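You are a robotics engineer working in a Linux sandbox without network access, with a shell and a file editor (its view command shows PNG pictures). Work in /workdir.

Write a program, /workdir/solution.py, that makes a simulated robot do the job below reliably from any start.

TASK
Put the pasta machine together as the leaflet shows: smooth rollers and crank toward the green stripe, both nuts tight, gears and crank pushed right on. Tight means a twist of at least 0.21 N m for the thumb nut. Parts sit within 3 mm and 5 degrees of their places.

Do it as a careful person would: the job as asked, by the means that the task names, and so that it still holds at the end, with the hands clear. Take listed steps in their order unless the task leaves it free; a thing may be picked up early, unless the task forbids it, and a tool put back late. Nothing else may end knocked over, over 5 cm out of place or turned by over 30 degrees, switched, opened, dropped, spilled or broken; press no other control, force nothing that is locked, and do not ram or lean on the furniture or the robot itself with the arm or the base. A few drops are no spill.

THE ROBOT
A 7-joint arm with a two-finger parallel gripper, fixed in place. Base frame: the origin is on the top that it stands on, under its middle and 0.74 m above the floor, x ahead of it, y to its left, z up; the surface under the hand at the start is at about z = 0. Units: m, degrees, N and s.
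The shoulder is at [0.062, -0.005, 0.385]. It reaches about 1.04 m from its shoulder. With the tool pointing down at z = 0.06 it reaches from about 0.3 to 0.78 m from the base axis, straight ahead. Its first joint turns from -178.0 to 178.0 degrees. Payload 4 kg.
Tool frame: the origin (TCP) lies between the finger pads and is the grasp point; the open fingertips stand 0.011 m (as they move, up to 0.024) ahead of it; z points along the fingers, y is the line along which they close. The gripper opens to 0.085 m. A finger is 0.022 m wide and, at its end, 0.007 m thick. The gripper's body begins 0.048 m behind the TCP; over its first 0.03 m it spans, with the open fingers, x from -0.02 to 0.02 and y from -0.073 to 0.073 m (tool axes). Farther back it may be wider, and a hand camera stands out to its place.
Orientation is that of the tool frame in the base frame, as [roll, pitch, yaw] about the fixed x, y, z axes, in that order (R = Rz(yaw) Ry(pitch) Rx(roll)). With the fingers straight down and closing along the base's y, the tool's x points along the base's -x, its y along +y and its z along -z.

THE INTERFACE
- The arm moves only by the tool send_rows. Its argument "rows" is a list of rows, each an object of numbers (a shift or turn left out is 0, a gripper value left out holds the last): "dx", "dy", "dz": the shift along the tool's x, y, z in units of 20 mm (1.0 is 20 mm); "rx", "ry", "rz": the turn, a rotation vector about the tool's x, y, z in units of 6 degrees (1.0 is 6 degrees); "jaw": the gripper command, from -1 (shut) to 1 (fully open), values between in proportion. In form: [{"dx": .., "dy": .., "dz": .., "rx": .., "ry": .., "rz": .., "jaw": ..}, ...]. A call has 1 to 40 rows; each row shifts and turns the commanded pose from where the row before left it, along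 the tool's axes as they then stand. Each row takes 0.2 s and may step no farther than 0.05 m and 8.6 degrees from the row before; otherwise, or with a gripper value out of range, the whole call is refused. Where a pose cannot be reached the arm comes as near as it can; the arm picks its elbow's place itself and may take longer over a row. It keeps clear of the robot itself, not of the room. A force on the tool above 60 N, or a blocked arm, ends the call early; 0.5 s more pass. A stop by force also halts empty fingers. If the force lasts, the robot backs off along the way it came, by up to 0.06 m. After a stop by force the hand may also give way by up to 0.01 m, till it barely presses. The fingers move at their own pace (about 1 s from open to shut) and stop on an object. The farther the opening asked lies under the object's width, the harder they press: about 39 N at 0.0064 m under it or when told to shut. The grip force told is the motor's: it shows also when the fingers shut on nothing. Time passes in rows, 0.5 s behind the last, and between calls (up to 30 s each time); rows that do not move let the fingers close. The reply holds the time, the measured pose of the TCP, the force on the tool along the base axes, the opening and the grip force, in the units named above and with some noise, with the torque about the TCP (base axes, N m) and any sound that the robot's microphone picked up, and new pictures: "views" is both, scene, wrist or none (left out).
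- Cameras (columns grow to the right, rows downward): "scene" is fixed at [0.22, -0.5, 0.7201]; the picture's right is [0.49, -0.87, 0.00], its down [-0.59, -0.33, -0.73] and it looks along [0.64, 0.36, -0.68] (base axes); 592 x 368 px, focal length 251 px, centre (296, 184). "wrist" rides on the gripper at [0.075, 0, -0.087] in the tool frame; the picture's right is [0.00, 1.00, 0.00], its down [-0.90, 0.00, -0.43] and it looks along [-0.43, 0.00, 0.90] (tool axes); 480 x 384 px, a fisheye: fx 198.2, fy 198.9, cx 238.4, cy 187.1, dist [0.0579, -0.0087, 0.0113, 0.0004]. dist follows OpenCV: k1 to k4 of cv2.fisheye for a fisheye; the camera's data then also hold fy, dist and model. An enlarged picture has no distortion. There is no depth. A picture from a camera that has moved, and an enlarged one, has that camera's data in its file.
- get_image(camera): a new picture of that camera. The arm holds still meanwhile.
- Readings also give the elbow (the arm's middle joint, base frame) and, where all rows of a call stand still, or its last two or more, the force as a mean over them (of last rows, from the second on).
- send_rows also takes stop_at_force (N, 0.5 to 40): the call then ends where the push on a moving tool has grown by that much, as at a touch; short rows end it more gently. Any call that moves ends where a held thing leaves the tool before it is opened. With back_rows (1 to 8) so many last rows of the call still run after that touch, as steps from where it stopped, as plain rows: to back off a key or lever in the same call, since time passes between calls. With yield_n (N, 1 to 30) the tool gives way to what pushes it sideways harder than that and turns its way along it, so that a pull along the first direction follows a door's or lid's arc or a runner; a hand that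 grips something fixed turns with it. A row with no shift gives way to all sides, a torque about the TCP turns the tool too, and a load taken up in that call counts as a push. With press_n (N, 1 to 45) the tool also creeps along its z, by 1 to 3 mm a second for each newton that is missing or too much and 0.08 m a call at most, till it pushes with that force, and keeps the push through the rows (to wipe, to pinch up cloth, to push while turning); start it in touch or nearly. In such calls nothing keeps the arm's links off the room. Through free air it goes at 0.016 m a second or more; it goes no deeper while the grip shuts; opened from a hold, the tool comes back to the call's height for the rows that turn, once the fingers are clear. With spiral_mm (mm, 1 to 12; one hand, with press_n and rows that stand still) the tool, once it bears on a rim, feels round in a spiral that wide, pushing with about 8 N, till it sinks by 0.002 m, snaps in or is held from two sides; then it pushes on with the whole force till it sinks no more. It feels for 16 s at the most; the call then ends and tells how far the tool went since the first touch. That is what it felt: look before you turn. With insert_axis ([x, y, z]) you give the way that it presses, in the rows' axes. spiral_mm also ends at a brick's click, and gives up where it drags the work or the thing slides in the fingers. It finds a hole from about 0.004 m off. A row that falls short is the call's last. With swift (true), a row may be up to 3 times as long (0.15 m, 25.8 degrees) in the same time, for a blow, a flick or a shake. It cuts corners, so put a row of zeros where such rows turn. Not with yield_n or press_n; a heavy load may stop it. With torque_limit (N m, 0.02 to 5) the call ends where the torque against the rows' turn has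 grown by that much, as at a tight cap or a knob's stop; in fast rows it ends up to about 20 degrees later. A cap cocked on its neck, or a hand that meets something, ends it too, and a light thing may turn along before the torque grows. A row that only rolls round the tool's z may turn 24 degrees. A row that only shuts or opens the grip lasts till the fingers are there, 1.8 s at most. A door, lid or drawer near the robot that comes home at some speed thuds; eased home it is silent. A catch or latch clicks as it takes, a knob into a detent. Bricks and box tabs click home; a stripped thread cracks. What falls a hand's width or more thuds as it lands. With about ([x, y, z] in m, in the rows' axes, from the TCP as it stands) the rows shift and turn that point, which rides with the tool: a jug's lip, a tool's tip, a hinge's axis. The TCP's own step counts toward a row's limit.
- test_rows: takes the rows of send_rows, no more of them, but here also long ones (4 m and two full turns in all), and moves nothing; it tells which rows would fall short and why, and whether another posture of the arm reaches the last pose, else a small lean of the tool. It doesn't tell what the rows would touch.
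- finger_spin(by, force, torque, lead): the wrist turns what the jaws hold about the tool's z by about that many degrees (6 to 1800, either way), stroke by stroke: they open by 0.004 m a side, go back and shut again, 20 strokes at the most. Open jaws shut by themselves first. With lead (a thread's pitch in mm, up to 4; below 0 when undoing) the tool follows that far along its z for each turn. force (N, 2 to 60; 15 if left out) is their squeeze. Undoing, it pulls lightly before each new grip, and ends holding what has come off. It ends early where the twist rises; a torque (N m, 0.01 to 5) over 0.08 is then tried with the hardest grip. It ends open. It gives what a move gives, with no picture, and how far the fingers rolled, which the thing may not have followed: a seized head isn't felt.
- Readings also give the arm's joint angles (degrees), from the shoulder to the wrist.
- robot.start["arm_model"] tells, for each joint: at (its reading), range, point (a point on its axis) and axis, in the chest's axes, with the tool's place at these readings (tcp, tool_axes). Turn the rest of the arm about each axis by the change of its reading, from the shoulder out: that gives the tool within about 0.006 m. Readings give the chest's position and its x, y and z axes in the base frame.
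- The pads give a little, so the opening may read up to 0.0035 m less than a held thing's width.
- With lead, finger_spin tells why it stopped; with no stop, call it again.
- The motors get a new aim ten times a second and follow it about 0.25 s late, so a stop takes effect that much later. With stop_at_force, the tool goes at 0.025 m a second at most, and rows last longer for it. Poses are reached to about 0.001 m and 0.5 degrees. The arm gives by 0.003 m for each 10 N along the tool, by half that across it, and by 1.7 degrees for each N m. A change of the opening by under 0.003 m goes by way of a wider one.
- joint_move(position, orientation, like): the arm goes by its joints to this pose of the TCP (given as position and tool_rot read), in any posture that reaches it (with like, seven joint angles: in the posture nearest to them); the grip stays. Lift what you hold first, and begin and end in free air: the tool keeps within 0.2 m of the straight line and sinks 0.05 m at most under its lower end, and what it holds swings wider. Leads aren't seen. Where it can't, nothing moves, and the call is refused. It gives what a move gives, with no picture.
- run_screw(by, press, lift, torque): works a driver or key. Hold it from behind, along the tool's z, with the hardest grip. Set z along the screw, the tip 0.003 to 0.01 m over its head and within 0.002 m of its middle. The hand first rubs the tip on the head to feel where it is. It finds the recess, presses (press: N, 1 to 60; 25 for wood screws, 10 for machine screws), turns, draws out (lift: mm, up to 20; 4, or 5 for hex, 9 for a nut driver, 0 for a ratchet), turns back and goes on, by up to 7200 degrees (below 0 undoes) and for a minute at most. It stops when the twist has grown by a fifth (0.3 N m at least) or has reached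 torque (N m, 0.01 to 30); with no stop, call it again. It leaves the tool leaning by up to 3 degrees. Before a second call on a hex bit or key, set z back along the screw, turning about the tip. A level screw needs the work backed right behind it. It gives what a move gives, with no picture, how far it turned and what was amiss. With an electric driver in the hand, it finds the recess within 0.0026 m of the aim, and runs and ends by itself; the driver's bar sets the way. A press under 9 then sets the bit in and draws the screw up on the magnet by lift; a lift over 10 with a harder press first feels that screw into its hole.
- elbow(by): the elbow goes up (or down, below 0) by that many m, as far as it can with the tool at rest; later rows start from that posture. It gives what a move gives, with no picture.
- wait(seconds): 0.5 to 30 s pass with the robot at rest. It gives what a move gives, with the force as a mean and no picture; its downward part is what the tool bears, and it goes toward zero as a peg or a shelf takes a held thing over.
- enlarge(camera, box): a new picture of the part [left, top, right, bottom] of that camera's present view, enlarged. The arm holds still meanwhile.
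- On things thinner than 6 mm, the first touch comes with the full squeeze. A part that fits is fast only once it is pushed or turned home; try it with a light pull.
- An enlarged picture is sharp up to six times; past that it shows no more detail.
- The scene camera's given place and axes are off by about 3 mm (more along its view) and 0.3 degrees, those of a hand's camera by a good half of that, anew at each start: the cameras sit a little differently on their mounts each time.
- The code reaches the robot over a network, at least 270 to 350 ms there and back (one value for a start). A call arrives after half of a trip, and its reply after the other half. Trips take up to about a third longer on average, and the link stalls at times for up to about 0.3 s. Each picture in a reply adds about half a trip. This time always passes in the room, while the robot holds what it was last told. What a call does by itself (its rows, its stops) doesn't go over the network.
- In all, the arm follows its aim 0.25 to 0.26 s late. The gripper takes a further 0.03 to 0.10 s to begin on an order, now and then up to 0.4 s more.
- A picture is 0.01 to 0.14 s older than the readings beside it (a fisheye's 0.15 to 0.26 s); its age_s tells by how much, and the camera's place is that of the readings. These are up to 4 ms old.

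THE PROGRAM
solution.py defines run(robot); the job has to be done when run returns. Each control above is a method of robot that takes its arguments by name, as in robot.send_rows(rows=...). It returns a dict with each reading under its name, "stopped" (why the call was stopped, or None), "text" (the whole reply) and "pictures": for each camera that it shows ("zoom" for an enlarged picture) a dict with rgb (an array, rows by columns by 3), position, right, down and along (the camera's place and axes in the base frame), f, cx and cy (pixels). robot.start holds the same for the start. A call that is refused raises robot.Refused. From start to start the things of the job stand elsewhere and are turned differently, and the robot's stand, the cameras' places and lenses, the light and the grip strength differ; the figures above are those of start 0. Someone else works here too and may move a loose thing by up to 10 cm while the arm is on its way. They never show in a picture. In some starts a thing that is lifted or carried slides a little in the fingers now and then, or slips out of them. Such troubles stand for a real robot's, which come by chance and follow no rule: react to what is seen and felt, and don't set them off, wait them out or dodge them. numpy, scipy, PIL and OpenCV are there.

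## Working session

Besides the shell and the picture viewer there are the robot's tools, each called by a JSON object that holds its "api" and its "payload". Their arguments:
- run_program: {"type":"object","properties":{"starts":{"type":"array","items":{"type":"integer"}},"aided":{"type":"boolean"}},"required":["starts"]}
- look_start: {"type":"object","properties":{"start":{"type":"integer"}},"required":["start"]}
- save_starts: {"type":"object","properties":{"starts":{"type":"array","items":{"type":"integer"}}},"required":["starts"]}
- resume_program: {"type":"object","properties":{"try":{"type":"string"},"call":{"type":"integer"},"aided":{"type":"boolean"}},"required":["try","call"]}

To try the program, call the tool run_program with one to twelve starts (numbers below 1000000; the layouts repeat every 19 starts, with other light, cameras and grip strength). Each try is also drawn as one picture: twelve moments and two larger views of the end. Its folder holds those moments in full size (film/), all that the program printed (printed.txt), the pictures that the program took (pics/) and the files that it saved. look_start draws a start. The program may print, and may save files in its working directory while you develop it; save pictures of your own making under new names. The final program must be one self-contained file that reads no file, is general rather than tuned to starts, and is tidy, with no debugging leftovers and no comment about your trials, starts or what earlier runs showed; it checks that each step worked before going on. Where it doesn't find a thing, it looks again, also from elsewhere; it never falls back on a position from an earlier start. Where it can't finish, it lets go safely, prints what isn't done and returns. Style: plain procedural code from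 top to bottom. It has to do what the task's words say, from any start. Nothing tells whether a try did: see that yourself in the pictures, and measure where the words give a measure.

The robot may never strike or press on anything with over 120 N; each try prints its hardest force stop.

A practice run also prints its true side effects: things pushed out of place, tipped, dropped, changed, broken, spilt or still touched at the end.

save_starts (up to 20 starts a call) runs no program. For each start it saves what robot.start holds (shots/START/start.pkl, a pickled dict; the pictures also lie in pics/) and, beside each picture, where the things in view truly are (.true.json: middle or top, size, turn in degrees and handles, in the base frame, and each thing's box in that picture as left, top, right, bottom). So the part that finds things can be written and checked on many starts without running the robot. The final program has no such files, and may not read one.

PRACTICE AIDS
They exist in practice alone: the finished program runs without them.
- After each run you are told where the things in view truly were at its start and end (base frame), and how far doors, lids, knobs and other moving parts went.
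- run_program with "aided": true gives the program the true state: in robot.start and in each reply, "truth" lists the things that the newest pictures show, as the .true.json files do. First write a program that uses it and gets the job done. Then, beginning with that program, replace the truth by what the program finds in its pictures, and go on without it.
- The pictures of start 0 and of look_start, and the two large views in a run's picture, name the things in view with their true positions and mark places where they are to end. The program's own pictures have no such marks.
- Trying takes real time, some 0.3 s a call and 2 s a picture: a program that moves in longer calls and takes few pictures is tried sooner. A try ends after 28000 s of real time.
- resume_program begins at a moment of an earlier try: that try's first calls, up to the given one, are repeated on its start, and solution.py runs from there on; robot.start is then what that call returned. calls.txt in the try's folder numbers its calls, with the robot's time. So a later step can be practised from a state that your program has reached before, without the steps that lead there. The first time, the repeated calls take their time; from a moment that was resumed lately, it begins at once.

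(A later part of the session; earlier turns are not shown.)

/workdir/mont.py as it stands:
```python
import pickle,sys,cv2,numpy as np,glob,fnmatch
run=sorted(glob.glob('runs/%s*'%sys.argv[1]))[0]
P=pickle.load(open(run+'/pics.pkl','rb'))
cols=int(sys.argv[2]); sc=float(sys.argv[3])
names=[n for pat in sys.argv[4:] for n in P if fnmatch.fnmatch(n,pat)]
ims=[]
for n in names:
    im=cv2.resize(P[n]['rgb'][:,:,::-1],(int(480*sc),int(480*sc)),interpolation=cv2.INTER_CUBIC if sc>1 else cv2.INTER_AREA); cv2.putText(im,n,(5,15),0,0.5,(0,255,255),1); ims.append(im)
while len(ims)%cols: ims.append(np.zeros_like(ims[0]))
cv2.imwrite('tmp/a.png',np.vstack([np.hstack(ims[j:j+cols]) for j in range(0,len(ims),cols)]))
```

```bash
cd /workdir; grep -hE '^(cal|base|no |refu)' runs/007_*/log.txt; tail -6 runs/007_start13/log.txt | cut -c1-330; sed -i "s/^run=.*/run=sorted(glob.glob('runs\/%s*'%sys.argv[1]))[-1]/" mont.py;  python3 mont.py 007_start2 6 0.66 '*survey' '*cal' '*caltip' '*base'
```

```text
base guess (450.0 115.2 0.0 | 0.00 0.00 -179.93) 0.7751479289940828
cal (449.6 115.1 0.0 | 0.00 0.00 -179.90) 0.770095238095238 [-1.5261  0.5734 -2.8704] [-0.1023  0.1829  0.069 ]
base guess (543.5 97.7 0.0 | 0.00 0.00 45.15) 0.7742316784869976
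cal (544.3 98.3 0.0 | 0.00 0.00 45.19) 0.6569743798291988 [-0.0171 -0.807   0.0432] [0.0162 0.0218 0.0194]
base guess (541.3 -97.5 0.0 | 0.00 0.00 135.07) 0.9054373522458629
cal (541.2 -96.1 0.0 | 0.00 0.00 134.92) 0.8229533881707795 [ 0.2381 -1.1396  0.6329] [0.0193 0.0732 0.2678]
   t55.1 (211.9 -139.3 331.6 | 0.10 0.10 15.20) F [ 0.6 -0.2  0. ] M [-0.03, 0.01, -0.02] g85.3/0 q [ 44   6 -12 115   2  59 -41]  mean force: [-0.22, 0.08, -0.24] joints allow a turn about the tool's z of: [130.0, -220.0]
   t58.5 (455.4 -123.0 333.5 | -0.00 -0.10 58.50) F [ 0.7 -0.6 -0.2] M [-0.03, -0.02, 0.02] g85.3/0 q [ 67  -3 -36 123  -2  59 -43]  out of reach, approached as far as the arm can: row 9 (row 9: the arm would meet the robot's body; short by 0.006 m and 1.0 degrees) joints allow a turn about the tool's z of: [10.0, 0.0]
   t61.2 (454.9 -122.9 334.0 | -0.10 -0.20 58.40) F [ 0.9 -0.3 -0.4] M [0.0, -0.01, -0.04] g85.3/0 q [ 97  -3  -7 124  -1  59 -46] 
   t62.3 (455.9 -122.5 333.9 | -0.10 -0.20 58.40) F [-0.2  0.4  0.3] M [-0.01, 0.04, 0.0] g85.3/0 q [ 97  -3  -8 124  -1  59 -46]  out of reach, approached as far as the arm can: row 1 (row 1: the arm would meet the robot's body; short by 0.003 m and 1.0 degrees) joints allow a turn about the tool's z of: [10.0, 0.0]
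   t64.1 (455.8 -122.5 333.9 | -0.10 -0.20 58.40) F [ 0.6  0.1 -0.2] M [0.02, -0.04, -0.02] g85.3/0 q [ 97  -3  -8 124  -1  59 -46]  mean force: [-0.02, 0.01, 0.09] joints allow a turn about the tool's z of: [10.0, 0.0]
TROUBLE the hand did not get there
```

View /workdir/tmp/a.png

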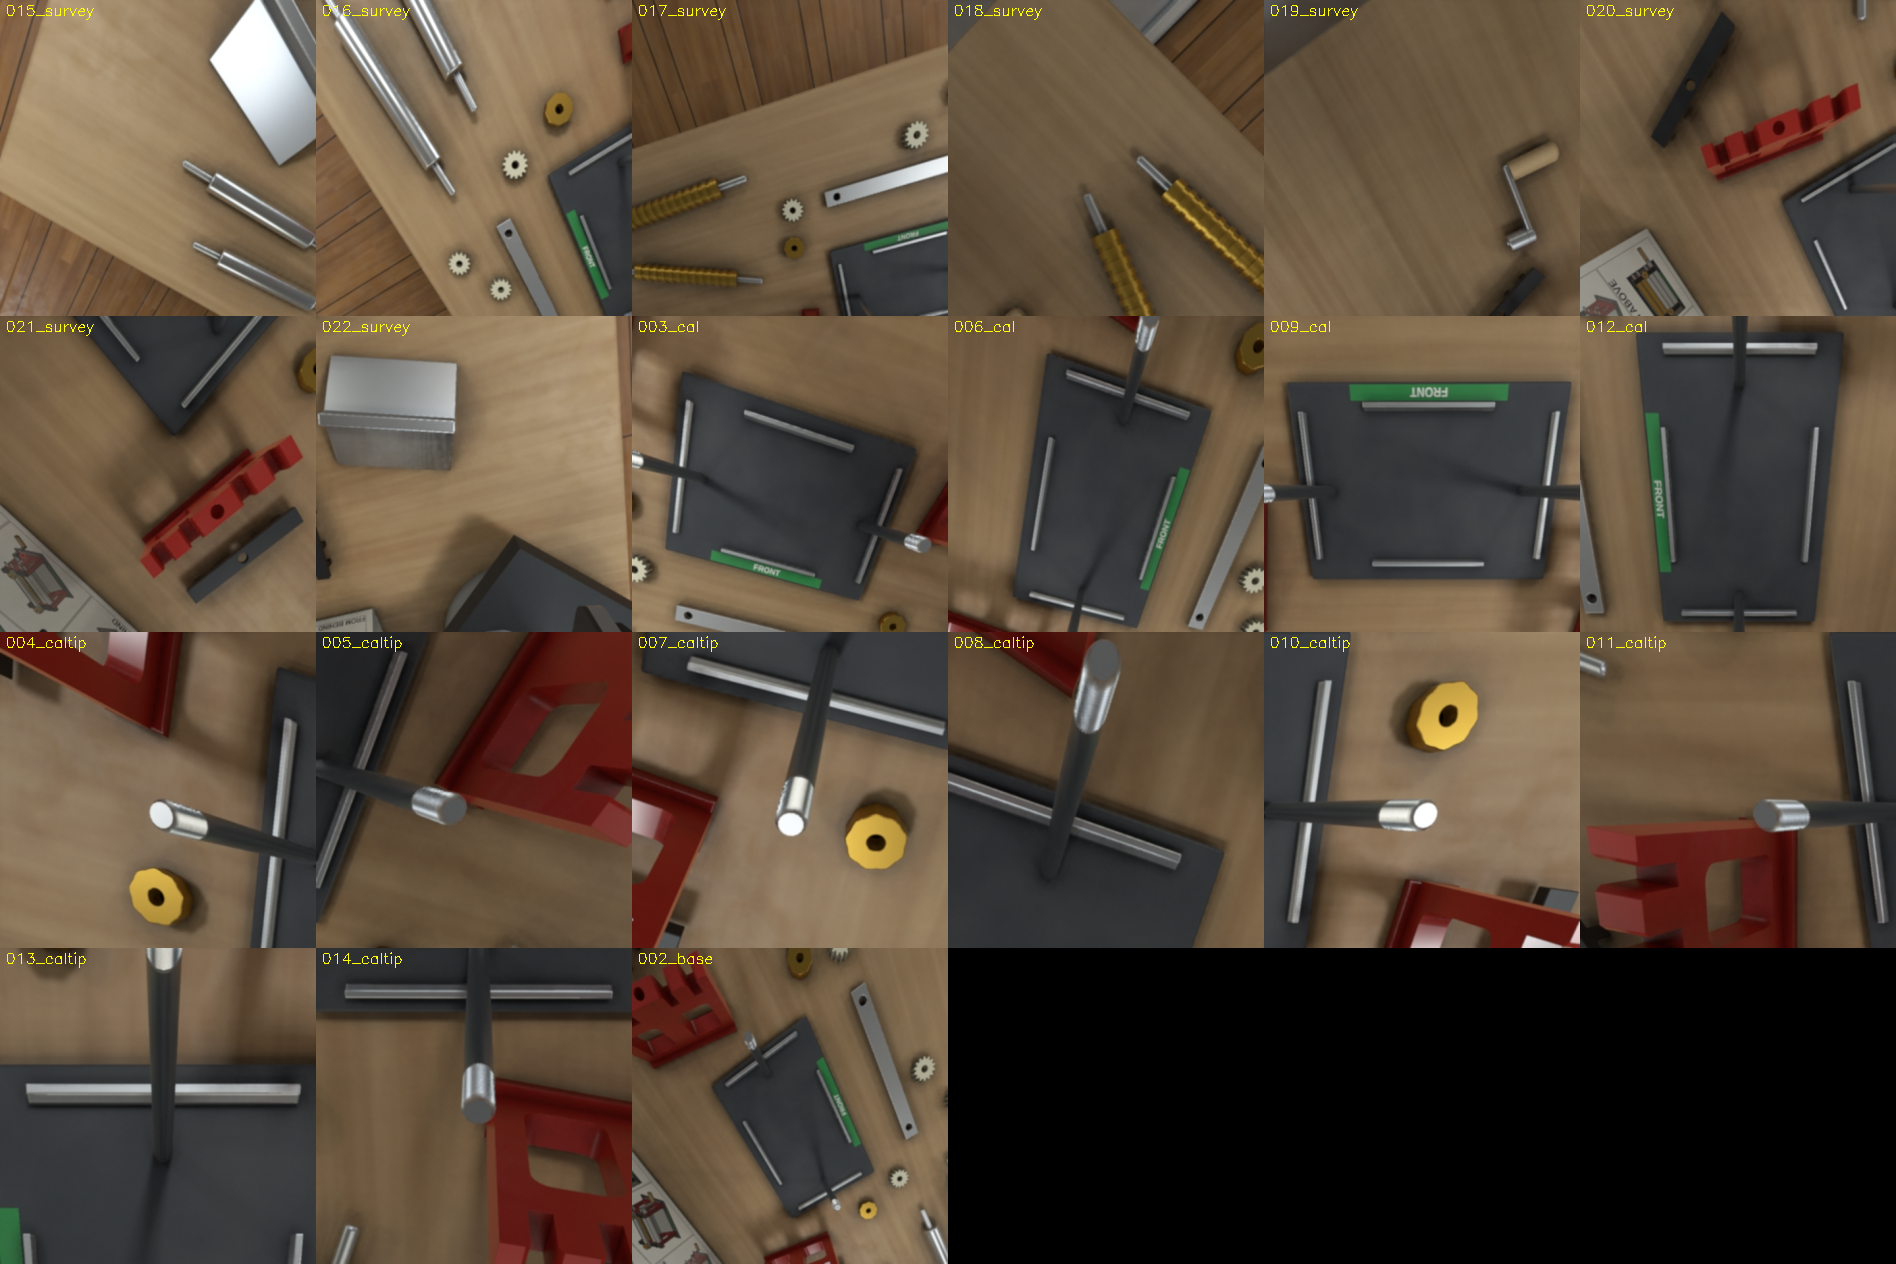

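```bash
cd /workdir && ls -la . src runs && cat mk.sh && cat src/a_geo.py src/b_shapes.py
```

```text
.:
total 152
drwxr-xr-x  8 agent agent  4096 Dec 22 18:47 .
drwxr-xr-x 22 root  root   4096 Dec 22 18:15 ..
-rw-r--r--  1 agent agent  6153 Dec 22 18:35 dims.py
-rw-r--r--  1 agent agent  1584 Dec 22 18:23 e1.py
-rw-r--r--  1 agent agent  2896 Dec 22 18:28 e2.py
-rw-r--r--  1 agent agent  1097 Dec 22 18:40 e3.py
-rw-r--r--  1 agent agent  1042 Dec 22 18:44 e4.py
-rw-r--r--  1 agent agent  2452 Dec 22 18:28 kin.py
-rwxr-xr-x  1 agent agent    35 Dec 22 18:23 mk.sh
-rw-r--r--  1 agent agent   615 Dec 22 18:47 mont.py
drwxr-xr-x  2 agent agent  4096 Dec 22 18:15 pics
drwxr-xr-x 10 agent agent  4096 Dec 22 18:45 runs
-rw-r--r--  1 agent agent   657 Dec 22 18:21 sheet.py
drwxr-xr-x 21 agent agent  4096 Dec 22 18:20 shots
-rw-r--r--  1 agent agent 32987 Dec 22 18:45 solution.py
drwxr-xr-x  2 agent agent  4096 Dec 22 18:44 src
drwxr-xr-x  3 agent agent  4096 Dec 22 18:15 start0
-rw-r--r--  1 agent agent  1569 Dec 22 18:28 t1.py
-rw-r--r--  1 agent agent  1301 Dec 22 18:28 t2.py
-rw-r--r--  1 agent agent  1861 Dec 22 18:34 t3.py
-rw-r--r--  1 agent agent  2041 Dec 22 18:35 t4.py
-rw-r--r--  1 agent agent  1703 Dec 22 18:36 t5.py
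-rw-r--r--  1 agent agent  1211 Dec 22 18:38 t6.py
-rw-r--r--  1 agent agent  1206 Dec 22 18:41 t7.py
drwxr-xr-x  2 agent agent  4096 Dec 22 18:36 tmp
-rw-r--r--  1 agent agent  4128 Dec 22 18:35 vis.py
-rw-r--r--  1 agent agent  3761 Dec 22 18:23 xlib.py

runs:
total 40
drwxr-xr-x 10 agent agent 4096 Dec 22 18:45 .
drwxr-xr-x  8 agent agent 4096 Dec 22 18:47 ..
drwxr-xr-x  3 agent agent 4096 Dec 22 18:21 002_start1
drwxr-xr-x  4 agent agent 4096 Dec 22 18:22 003_start14
drwxr-xr-x  4 agent agent 4096 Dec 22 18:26 004_start14
drwxr-xr-x  4 agent agent 4096 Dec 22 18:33 005_start1
drwxr-xr-x  4 agent agent 4096 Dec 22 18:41 006_start7
drwxr-xr-x  4 agent agent 4096 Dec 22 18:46 007_start13
drwxr-xr-x  4 agent agent 4096 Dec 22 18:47 007_start2
drwxr-xr-x  4 agent agent 4096 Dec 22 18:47 007_start6

src:
total 52
drwxr-xr-x 2 agent agent 4096 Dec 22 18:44 .
drwxr-xr-x 8 agent agent 4096 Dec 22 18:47 ..
-rw-r--r-- 1 agent agent 1608 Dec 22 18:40 a_geo.py
-rw-r--r-- 1 agent agent 7431 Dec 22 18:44 b_shapes.py
-rw-r--r-- 1 agent agent 2925 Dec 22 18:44 c_arm.py
-rw-r--r-- 1 agent agent 3817 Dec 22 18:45 d_travel.py
-rw-r--r-- 1 agent agent 1151 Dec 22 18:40 dbg.py
-rw-r--r-- 1 agent agent 9648 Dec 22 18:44 e_see.py
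-rw-r--r-- 1 agent agent 5365 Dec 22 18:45 f_machine.py
#!/bin/bash
cat "$@" > solution.py
import cv2
import numpy as np
from scipy.spatial.transform import Rotation

X, Y, Z = np.eye(3)
MM = 0.001

# The robot, its last reading, the hand camera's correction and all that is known of the table.
S = {}


class Trouble(Exception):
    """A step did not work."""


# ---------------------------------------------------------------- poses (4 x 4 matrices)

def unit(v):
    return v / np.maximum(np.linalg.norm(v, axis=-1, keepdims=True), 1e-12)


def shift(x=0.0, y=0.0, z=0.0):
    T = np.eye(4)
    T[:3, 3] = x, y, z
    return T


def turn(axis, degrees):
    x, y, z = axis
    K = np.array([[0, -z, y], [z, 0, -x], [-y, x, 0]])
    a = np.radians(degrees)
    T = np.eye(4)
    T[:3, :3] += np.sin(a) * K + (1 - np.cos(a)) * K @ K
    return T


def pose(place, axes):
    T = shift(*place)
    T[:3, :3] = axes
    return T


def twist(v):
    return pose(v[:3], Rotation.from_rotvec(v[3:]).as_matrix())


def untwist(T):
    return np.r_[T[:3, 3], Rotation.from_matrix(T[:3, :3]).as_rotvec()]


def inv(T):
    return pose(-T[:3, :3].T @ T[:3, 3], T[:3, :3].T)


def apply(T, points):
    return np.asarray(points) @ T[:3, :3].T + T[:3, 3]


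def flat(x, y, yaw, z=0.0):
    return shift(x, y, z) @ turn(Z, yaw)


def heading(T):
    return np.degrees(np.arctan2(T[1, 0], T[0, 0]))


def apart(A, B):
    """Distance (m) and angle (degrees) between two poses."""
    d = untwist(inv(A) @ B)
    return np.linalg.norm(d[:3]), np.degrees(np.linalg.norm(d[3:]))


def across(axis):
    u = unit(np.cross(axis, Z if abs(axis[2]) < 0.9 else X))
    return u, np.cross(axis, u)


DOWN = turn(Y, 180)


# ---------------------------------------------------------------- shapes of the parts (written in mm)
# A shape has edges to look for (lines, rings, the sides of rods), convex solids that hide them
# and boxes that the hand keeps clear of. A part lies on its z = 0.

def new_shape():
    return {"lines": [], "rings": [], "rods": [], "solids": [], "boxes": []}


def add_lines(shape, corners, closed=True):
    corners = np.array(corners, float) * MM
    for i in range(len(corners) - (0 if closed else 1)):
        shape["lines"].append((corners[i], corners[(i + 1) % len(corners)]))


def add_ring(shape, middle, axis, radius):
    shape["rings"].append((np.array(middle) * MM, axis, radius * MM))


def add_prism(shape, profile, x):
    for end in x:
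        add_lines(shape, [(end, y, z) for y, z in profile])
    for y, z in profile:
        add_lines(shape, [(x[0], y, z), (x[1], y, z)], False)


def box(x, y, z):
    return np.sort(np.array([x, y, z], float), axis=1).T * MM


def box_solid(corners):
    return np.vstack([np.eye(3), -np.eye(3)]), np.r_[corners[1], -corners[0]]


def add_block(shape, x, y, z, edges=True):
    shape["boxes"].append(box(x, y, z))
    shape["solids"].append(box_solid(box(x, y, z)))
    if edges:
        add_prism(shape, [(y[0], z[0]), (y[1], z[0]), (y[1], z[1]), (y[0], z[1])], x)


def add_rod(shape, a, b, radius, rims=(True, True)):
    axis = unit(np.array(b, float) - a)
    for end, rim in zip((a, b), rims):
        if rim:
            add_ring(shape, end, axis, radius)
    a, b, radius = np.array(a) * MM, np.array(b) * MM, radius * MM
    shape["rods"].append((a, b, radius))
    u, v = across(axis)
    angles = np.arange(12) * np.pi / 6
    normals = np.outer(np.cos(angles), u) + np.outer(np.sin(angles), v)
    shape["solids"].append((np.vstack([normals, axis, -axis]), np.r_[normals @ a + 0.966 * radius, axis @ b, -axis @ a]))
    width = radius * (1 - np.abs(axis))
    shape["boxes"].append(np.array([np.minimum(a, b) - width, np.maximum(a, b) + width]))


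def base_shape():
    shape = new_shape()
    add_block(shape, (-106.5, 106.5), (-74.5, 74.5), (0, 10), False)
    add_lines(shape, [(-106.5, -74.5, 10), (106.5, -74.5, 10), (106.5, 74.5, 10), (-106.5, 74.5, 10)])
    add_lines(shape, [(-60, -62.5, 10.2), (60, -62.5, 10.2), (60, -73, 10.2), (-60, -73, 10.2)])
    for side in (-1, 1):
        add_rod(shape, (80 * side, 0, 10), (80 * side, 0, 169), 4, (False, True))
    return shape


def frame_shape():
    shape = new_shape()
    profile = [(-62, 5), (-62, 124)]
    for y in (-47, -22, 22, 47):
        profile += [(y - 6.8, 124), (y - 4.55, 119), (y - 4.55, 101), (y + 4.55, 101), (y + 4.55, 119), (y + 6.8, 124)]
    add_prism(shape, profile + [(62, 124), (62, 5)], (-8, 8))
    add_ring(shape, (0, 0, 124), Z, 4.55)
    add_block(shape, (-14, 14), (-62, 62), (0, 4))
    add_block(shape, (-8, 8), (-62, 62), (0, 101), False)
    for y in ((-62, -51.6), (-42.4, -26.6), (-17.4, 17.4), (26.6, 42.4), (51.6, 62)):
        add_block(shape, (-8, 8), y, (101, 124), False)
    return shape


def chute_shape():
    shape = new_shape()
    add_prism(shape, [(-55, 0), (-55, 4), (-6, 42), (-6, 62), (6, 62), (6, 42), (55, 4), (55, 0)], (-64, 64))
    add_block(shape, (-64, 64), (-6, 6), (0, 62), False)
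    slope = unit(np.array([0, 38, 49]))
    depth = slope @ [0, 55, 4]
    shape["solids"].append((np.array([slope, slope * [1, -1, 1], X, -X, -Z]), np.array([depth, depth, 64, 64, 0]) * MM))
    shape["boxes"] += [box((-64, 64), (-y, y), (0, z)) for y, z in ((55, 17), (38, 30), (22, 42))]
    return shape


def roller_shape():
    shape = new_shape()
    add_rod(shape, (-71, 0, 12), (71, 0, 12), 12)
    for side in (-1, 1):
        add_rod(shape, (71 * side, 0, 12), (108 * side, 0, 12), 4, (False, True))
    return shape


def bar_shape():
    shape = new_shape()
    add_block(shape, (-8, 8), (-62, 62), (13.5, 22.5))
    add_ring(shape, (0, 0, 22.5), Z, 4.85)
    for y in (-47, -22, 22, 47):
        add_block(shape, (-8, 8), (y - 3.8, y + 3.8), (0, 13.5))
    return shape


def tie_shape():
    shape = new_shape()
    add_block(shape, (-94, 94), (-9, 9), (0, 10))
    for side in (-1, 1):
        add_ring(shape, (80 * side, 0, 10), Z, 4.8)
    return shape


def disc_shape(radius, bore):
    shape = new_shape()
    add_rod(shape, (0, 0, 0), (0, 0, 14), radius)
    add_ring(shape, (0, 0, 0), Z, bore)
    add_ring(shape, (0, 0, 14), Z, bore)
    return shape


def crank_shape():
    shape = new_shape()
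    add_rod(shape, (0, 0, 10), (28, 0, 10), 10)
    add_block(shape, (23, 28), (8, 78), (3.5, 16.5))
    add_rod(shape, (28, 70, 10), (78, 70, 10), 10)
    return shape


def leaflet_shape():
    shape = new_shape()
    add_lines(shape, [(-190, 0, 2), (190, 0, 2), (190, 150, 270), (-190, 150, 270)])
    shape["boxes"] += [box((-195, 195), (0.52 * z - 5, 230), (z, z + 36)) for z in range(0, 288, 36)]
    return shape


SHAPES = {"base": base_shape(), "frame": frame_shape(), "chute": chute_shape(), "smooth": roller_shape(),
          "grooved": roller_shape(), "bar": bar_shape(), "tie": tie_shape(), "nut": disc_shape(13.7, 4.3),
          "gear": disc_shape(11.8, 4.1), "crank": crank_shape(), "leaflet": leaflet_shape()}


def fingertip(gap):
    """How far the fingertips stand ahead of the tool's origin."""
    return 0.011 + 0.057 * (np.sqrt(1 - ((gap / 2 - 0.0053) / 0.057) ** 2) - 0.76)


def finger_boxes(gap):
    tip, half = fingertip(gap) / MM, gap / 2 / MM
    boxes = []
    for side in (-1, 1):
        boxes += [box((-11, 11), (side * half, side * (half + 7)), (tip - 38, tip)),
                  box((-8, 8), (side * half, side * (half + 14)), (tip - 40, tip - 6)),
                  box((-15, 15), (side * half, side * (half + 31)), (tip - 62, tip - 38)),
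                  box((-20, 20), (side * min(half, 15), side * min(half + 42, 75)), (-52, tip - 60))]
    return boxes


def hand_boxes(gap):
    wide = min(58 + gap / 3 / MM, 75)
    return finger_boxes(gap) + [box((-20, 20), (-wide, wide), (-98, -48)), box((-40, 40), (-44, 44), (-150, -96)),
                                box((-57, -33), (-35, 35), (-123, -83)), box((62, 99), (-15, 15), (-118, -81)),
                                box((30, 88), (-47, 47), (-200, -128)), box((-48, 48), (-48, 48), (-360, -150))]


def placed(T, boxes):
    """Boxes as middles, axes and half sizes in the base frame."""
    boxes = np.array(boxes)
    return apply(T, boxes.mean(1)), np.tile(T[:3, :3].T, (len(boxes), 1, 1)), (boxes[:, 1] - boxes[:, 0]) / 2


def joined(groups):
    return tuple(np.concatenate(items) for items in zip(*groups))


def clearance(first, second):
    """The least gap between two sets of placed boxes (by separating axes); below 0 they overlap."""
    reach = np.linalg.norm(first[2], axis=1)[:, None] + np.linalg.norm(second[2], axis=1)
    i, j = np.nonzero(np.linalg.norm(first[0][:, None] - second[0], axis=2) < reach + 0.04)
    if not len(i):
        return 0.04
    a, b = first[1][i], second[1][j]
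    mixed = np.cross(a[:, :, None], b[:, None]).reshape(-1, 9, 3)
    axes = np.concatenate([a, b, unit(mixed + 1e-9 * a[:, :1])], axis=1)
    gaps = np.abs(np.einsum("nkd,nd->nk", axes, first[0][i] - second[0][j]))
    gaps -= np.einsum("nke,ne->nk", np.abs(axes @ a.transpose(0, 2, 1)), first[2][i])
    gaps -= np.einsum("nke,ne->nk", np.abs(axes @ b.transpose(0, 2, 1)), second[2][j])
    return min(gaps.max(1).min(), 0.04)
```

```bash
cd /workdir && cat src/c_arm.py src/d_travel.py
```

```text
# ---------------------------------------------------------------- the arm

SHOULDER = np.array([0.06, 0.0, 0.385])
UPPER_ARM, FOREARM, HAND = 0.4208, 0.3143, 0.3096
JOINT_LOW = np.array([-168, -120, -170, 16, -120, 10, -163])
JOINT_HIGH = np.array([168, 120, 170, 139, 120, 110, 163])
CAMERA = pose([0.075, 0, -0.087], [[0, -0.9021, -0.4315], [1, 0, 0], [0, -0.4315, 0.9021]])


def joints_for(T, slack=0):
    """Elbow-up joint angles for a tool pose, or None where it is out of easy reach."""
    w = T[:3, 3] - HAND * T[:3, 2] - SHOULDER
    d = np.linalg.norm(w)
    if not 0.2 < d < UPPER_ARM + FOREARM:
        return None
    j1 = np.degrees(np.arctan2(w[1], w[0]))
    j2 = 90 - np.degrees(np.arcsin(w[2] / d) + np.arccos((UPPER_ARM**2 + d * d - FOREARM**2) / (2 * UPPER_ARM * d)))
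    j4 = 180 - np.degrees(np.arccos((UPPER_ARM**2 + FOREARM**2 - d * d) / (2 * UPPER_ARM * FOREARM)))
    W = (turn(Z, j1) @ turn(Y, j2 + j4))[:3, :3].T @ T[:3, :3]
    j5 = -np.degrees(np.arctan2(W[1, 2], W[0, 2]))
    j6 = np.degrees(np.arccos(np.clip(W[2, 2], -1, 1)))
    j7 = np.degrees(np.arctan2(W[2, 1], W[2, 0]))
    q = np.array([j1, j2, 0, j4, j5, j6, j7])
    return q if np.all((q > JOINT_LOW - slack) & (q < JOINT_HIGH + slack)) else None


def tool_at(q):
    T = shift(*SHOULDER) @ turn(Z, q[0]) @ turn(Y, q[1]) @ shift(z=UPPER_ARM) @ turn(Z, -q[2])
    T = T @ turn(Y, q[3]) @ shift(z=FOREARM) @ turn(Z, -q[4]) @ turn(Y, q[5])
    return T @ turn(Z, 180 - q[6]) @ shift(z=HAND)


def note(reply):
    """Keep the readings of a reply."""
    S["reply"] = reply
    S["tool"] = pose(reply["position"], Rotation.from_euler("xyz", reply["tool_rot"], degrees=True).as_matrix())
    S["gap"] = reply["finger_gap"]
    S["force"] = np.array(reply["contact_force"])
    S["joints"] = np.array(reply["joint angles"])
    trace(reply)
    return reply


def rows_between(A, B, step, swing):
    distance, angle = apart(A, B)
    n = int(max(1, np.ceil(distance / step), np.ceil(angle / swing)))
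    d = untwist(inv(A) @ B)
    rows = []
    for i in range(n):
        move = Rotation.from_rotvec(-d[3:] * i / n).apply(d[:3]) / n / 0.02
        spin = np.degrees(d[3:]) / n / 6
        rows.append(dict(zip(("dx", "dy", "dz", "rx", "ry", "rz"), np.r_[move, spin].tolist())))
    return rows


def send(rows, **options):
    for i in range(0, len(rows), 40):
        reply = note(S["robot"].send_rows(rows=rows[i:i + 40], **options))
        if reply["stopped"]:
            break
    return reply["stopped"]


def follow(poses, step=0.04, swing=8.0, rest=0, **options):
    """Go through the poses in straight lines; returns why the arm stopped early, if it did."""
    rows = []
    for A, B in zip([S["tool"]] + poses[:-1], poses):
        rows += rows_between(A, B, step, swing)
    return send(rows + [{"dz": 0.0}] * rest, **options)


def set_gap(gap):
    return send([{"jaw": float(np.clip(gap / 0.0425 - 1, -1, 1))}])


# ---------------------------------------------------------------- moving among the things

TABLE = box((-1500, 1500), (-1500, 1500), (-100, 0))
STAND = [box((-150, 130), (-135, 185), (0, 105)), box((0, 120), (-60, 60), (0, 450))]


def obstacles(without=()):
    groups = [placed(np.eye(4), [TABLE] + STAND)]
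    for part in S["parts"]:
        if part is not S["held"] and not any(part is other for other in without):
            groups.append(placed(part["pose"], SHAPES[part["kind"]]["boxes"]))
    return joined(groups)


def moving_boxes(T, gap, with_load=True):
    groups = [placed(T, hand_boxes(gap))]
    if with_load and S["held"]:
        groups.append(placed(T @ S["grip"], SHAPES[S["held"]["kind"]]["boxes"]))
    return joined(groups)


def lifted(T, height):
    """The pose raised, and drawn in toward the shoulder where the arm would be too short."""
    T = shift(z=height) @ T
    w = T[:3, 3] - HAND * T[:3, 2] - SHOULDER
    out = np.hypot(w[0], w[1])
    excess = out - np.sqrt(max(0.722**2 - w[2] ** 2, 0.01))
    return shift(*(-w[:2] / out * excess)) @ T if height > 0 and excess > 0 else T


def route(A, B, gap):
    """Poses from A to B, along the joints' own way and as low as is safely clear of everything."""
    qa, qb = joints_for(A, 5), joints_for(B, 5)
    if qa is None or qb is None:
        return None
    world = obstacles()
    n = int(np.clip(max(np.abs(qa - qb).max() / 7, apart(A, B)[0] / 0.025), 2, 60))
    level = [tool_at(qa + (qb - qa) * k / n) for k in range(n + 1)]
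    ends = min(clearance(moving_boxes(T, gap), world) for T in (A, B))
    best = None
    for rise in np.arange(0, 0.36, 0.025):
        top = min(A[2, 3], B[2, 3]) + rise
        path = [lifted(T, max(top - T[2, 3], 0)) for T in level]
        if any(joints_for(T, 5) is None for T in path):
            continue
        room = min(clearance(moving_boxes(T, gap), world) for T in path)
        if best is None or room > best[0] + 0.002:
            best = room, path
        if room >= 0.022 or (room >= ends - 0.001 > 0.008 and apart(A, B)[0] < 0.05):
            break
    if best is None or best[0] < min(0.008, ends - 0.001):
        return None
    return [T for T in best[1] if apart(T, A)[0] + apart(T, A)[1] > 1e-4] + [B]


def swing_to(T):
    """Go to a pose by the joints, in the elbow-up posture; both ends must be well clear."""
    angles = Rotation.from_matrix(T[:3, :3]).as_euler("xyz", degrees=True)
    try:
        note(S["robot"].joint_move(position=T[:3, 3].tolist(), orientation=angles.tolist(), like=joints_for(T, 8).tolist()))
    except S["robot"].Refused as refusal:
        log("refused", refusal)
        return False
    return True


def tidy_elbow():
    """Bring the elbow back over the arm where it has wandered aside."""
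    q = joints_for(S["tool"], 5)
    if q is not None and np.abs(q - S["joints"]).max() > 25:
        if clearance(moving_boxes(S["tool"], S["gap"]), obstacles()) > 0.035:
            swing_to(S["tool"])


def travel(T):
    """Go to a pose over everything that is in the way."""
    for attempt in range(3):
        tidy_elbow()
        path = route(S["tool"], T, max(S["gap"], 0.012))
        if path is None:
            raise Trouble("no clear way for the hand")
        stopped = follow(path, step=0.035, swing=7.5, rest=1)
        if stopped:
            raise Trouble("the hand was stopped on its way: " + stopped)
        distance, angle = apart(S["tool"], T)
        if distance < 0.004 and angle < 2:
            return
    raise Trouble("the hand did not get there")


def settle(T, within=0.0003):
    """Work off the small error that is left after a move."""
    for attempt in range(3):
        distance, angle = apart(S["tool"], T)
        if distance < within and angle < 0.2:
            return
        follow([T], rest=1)
```

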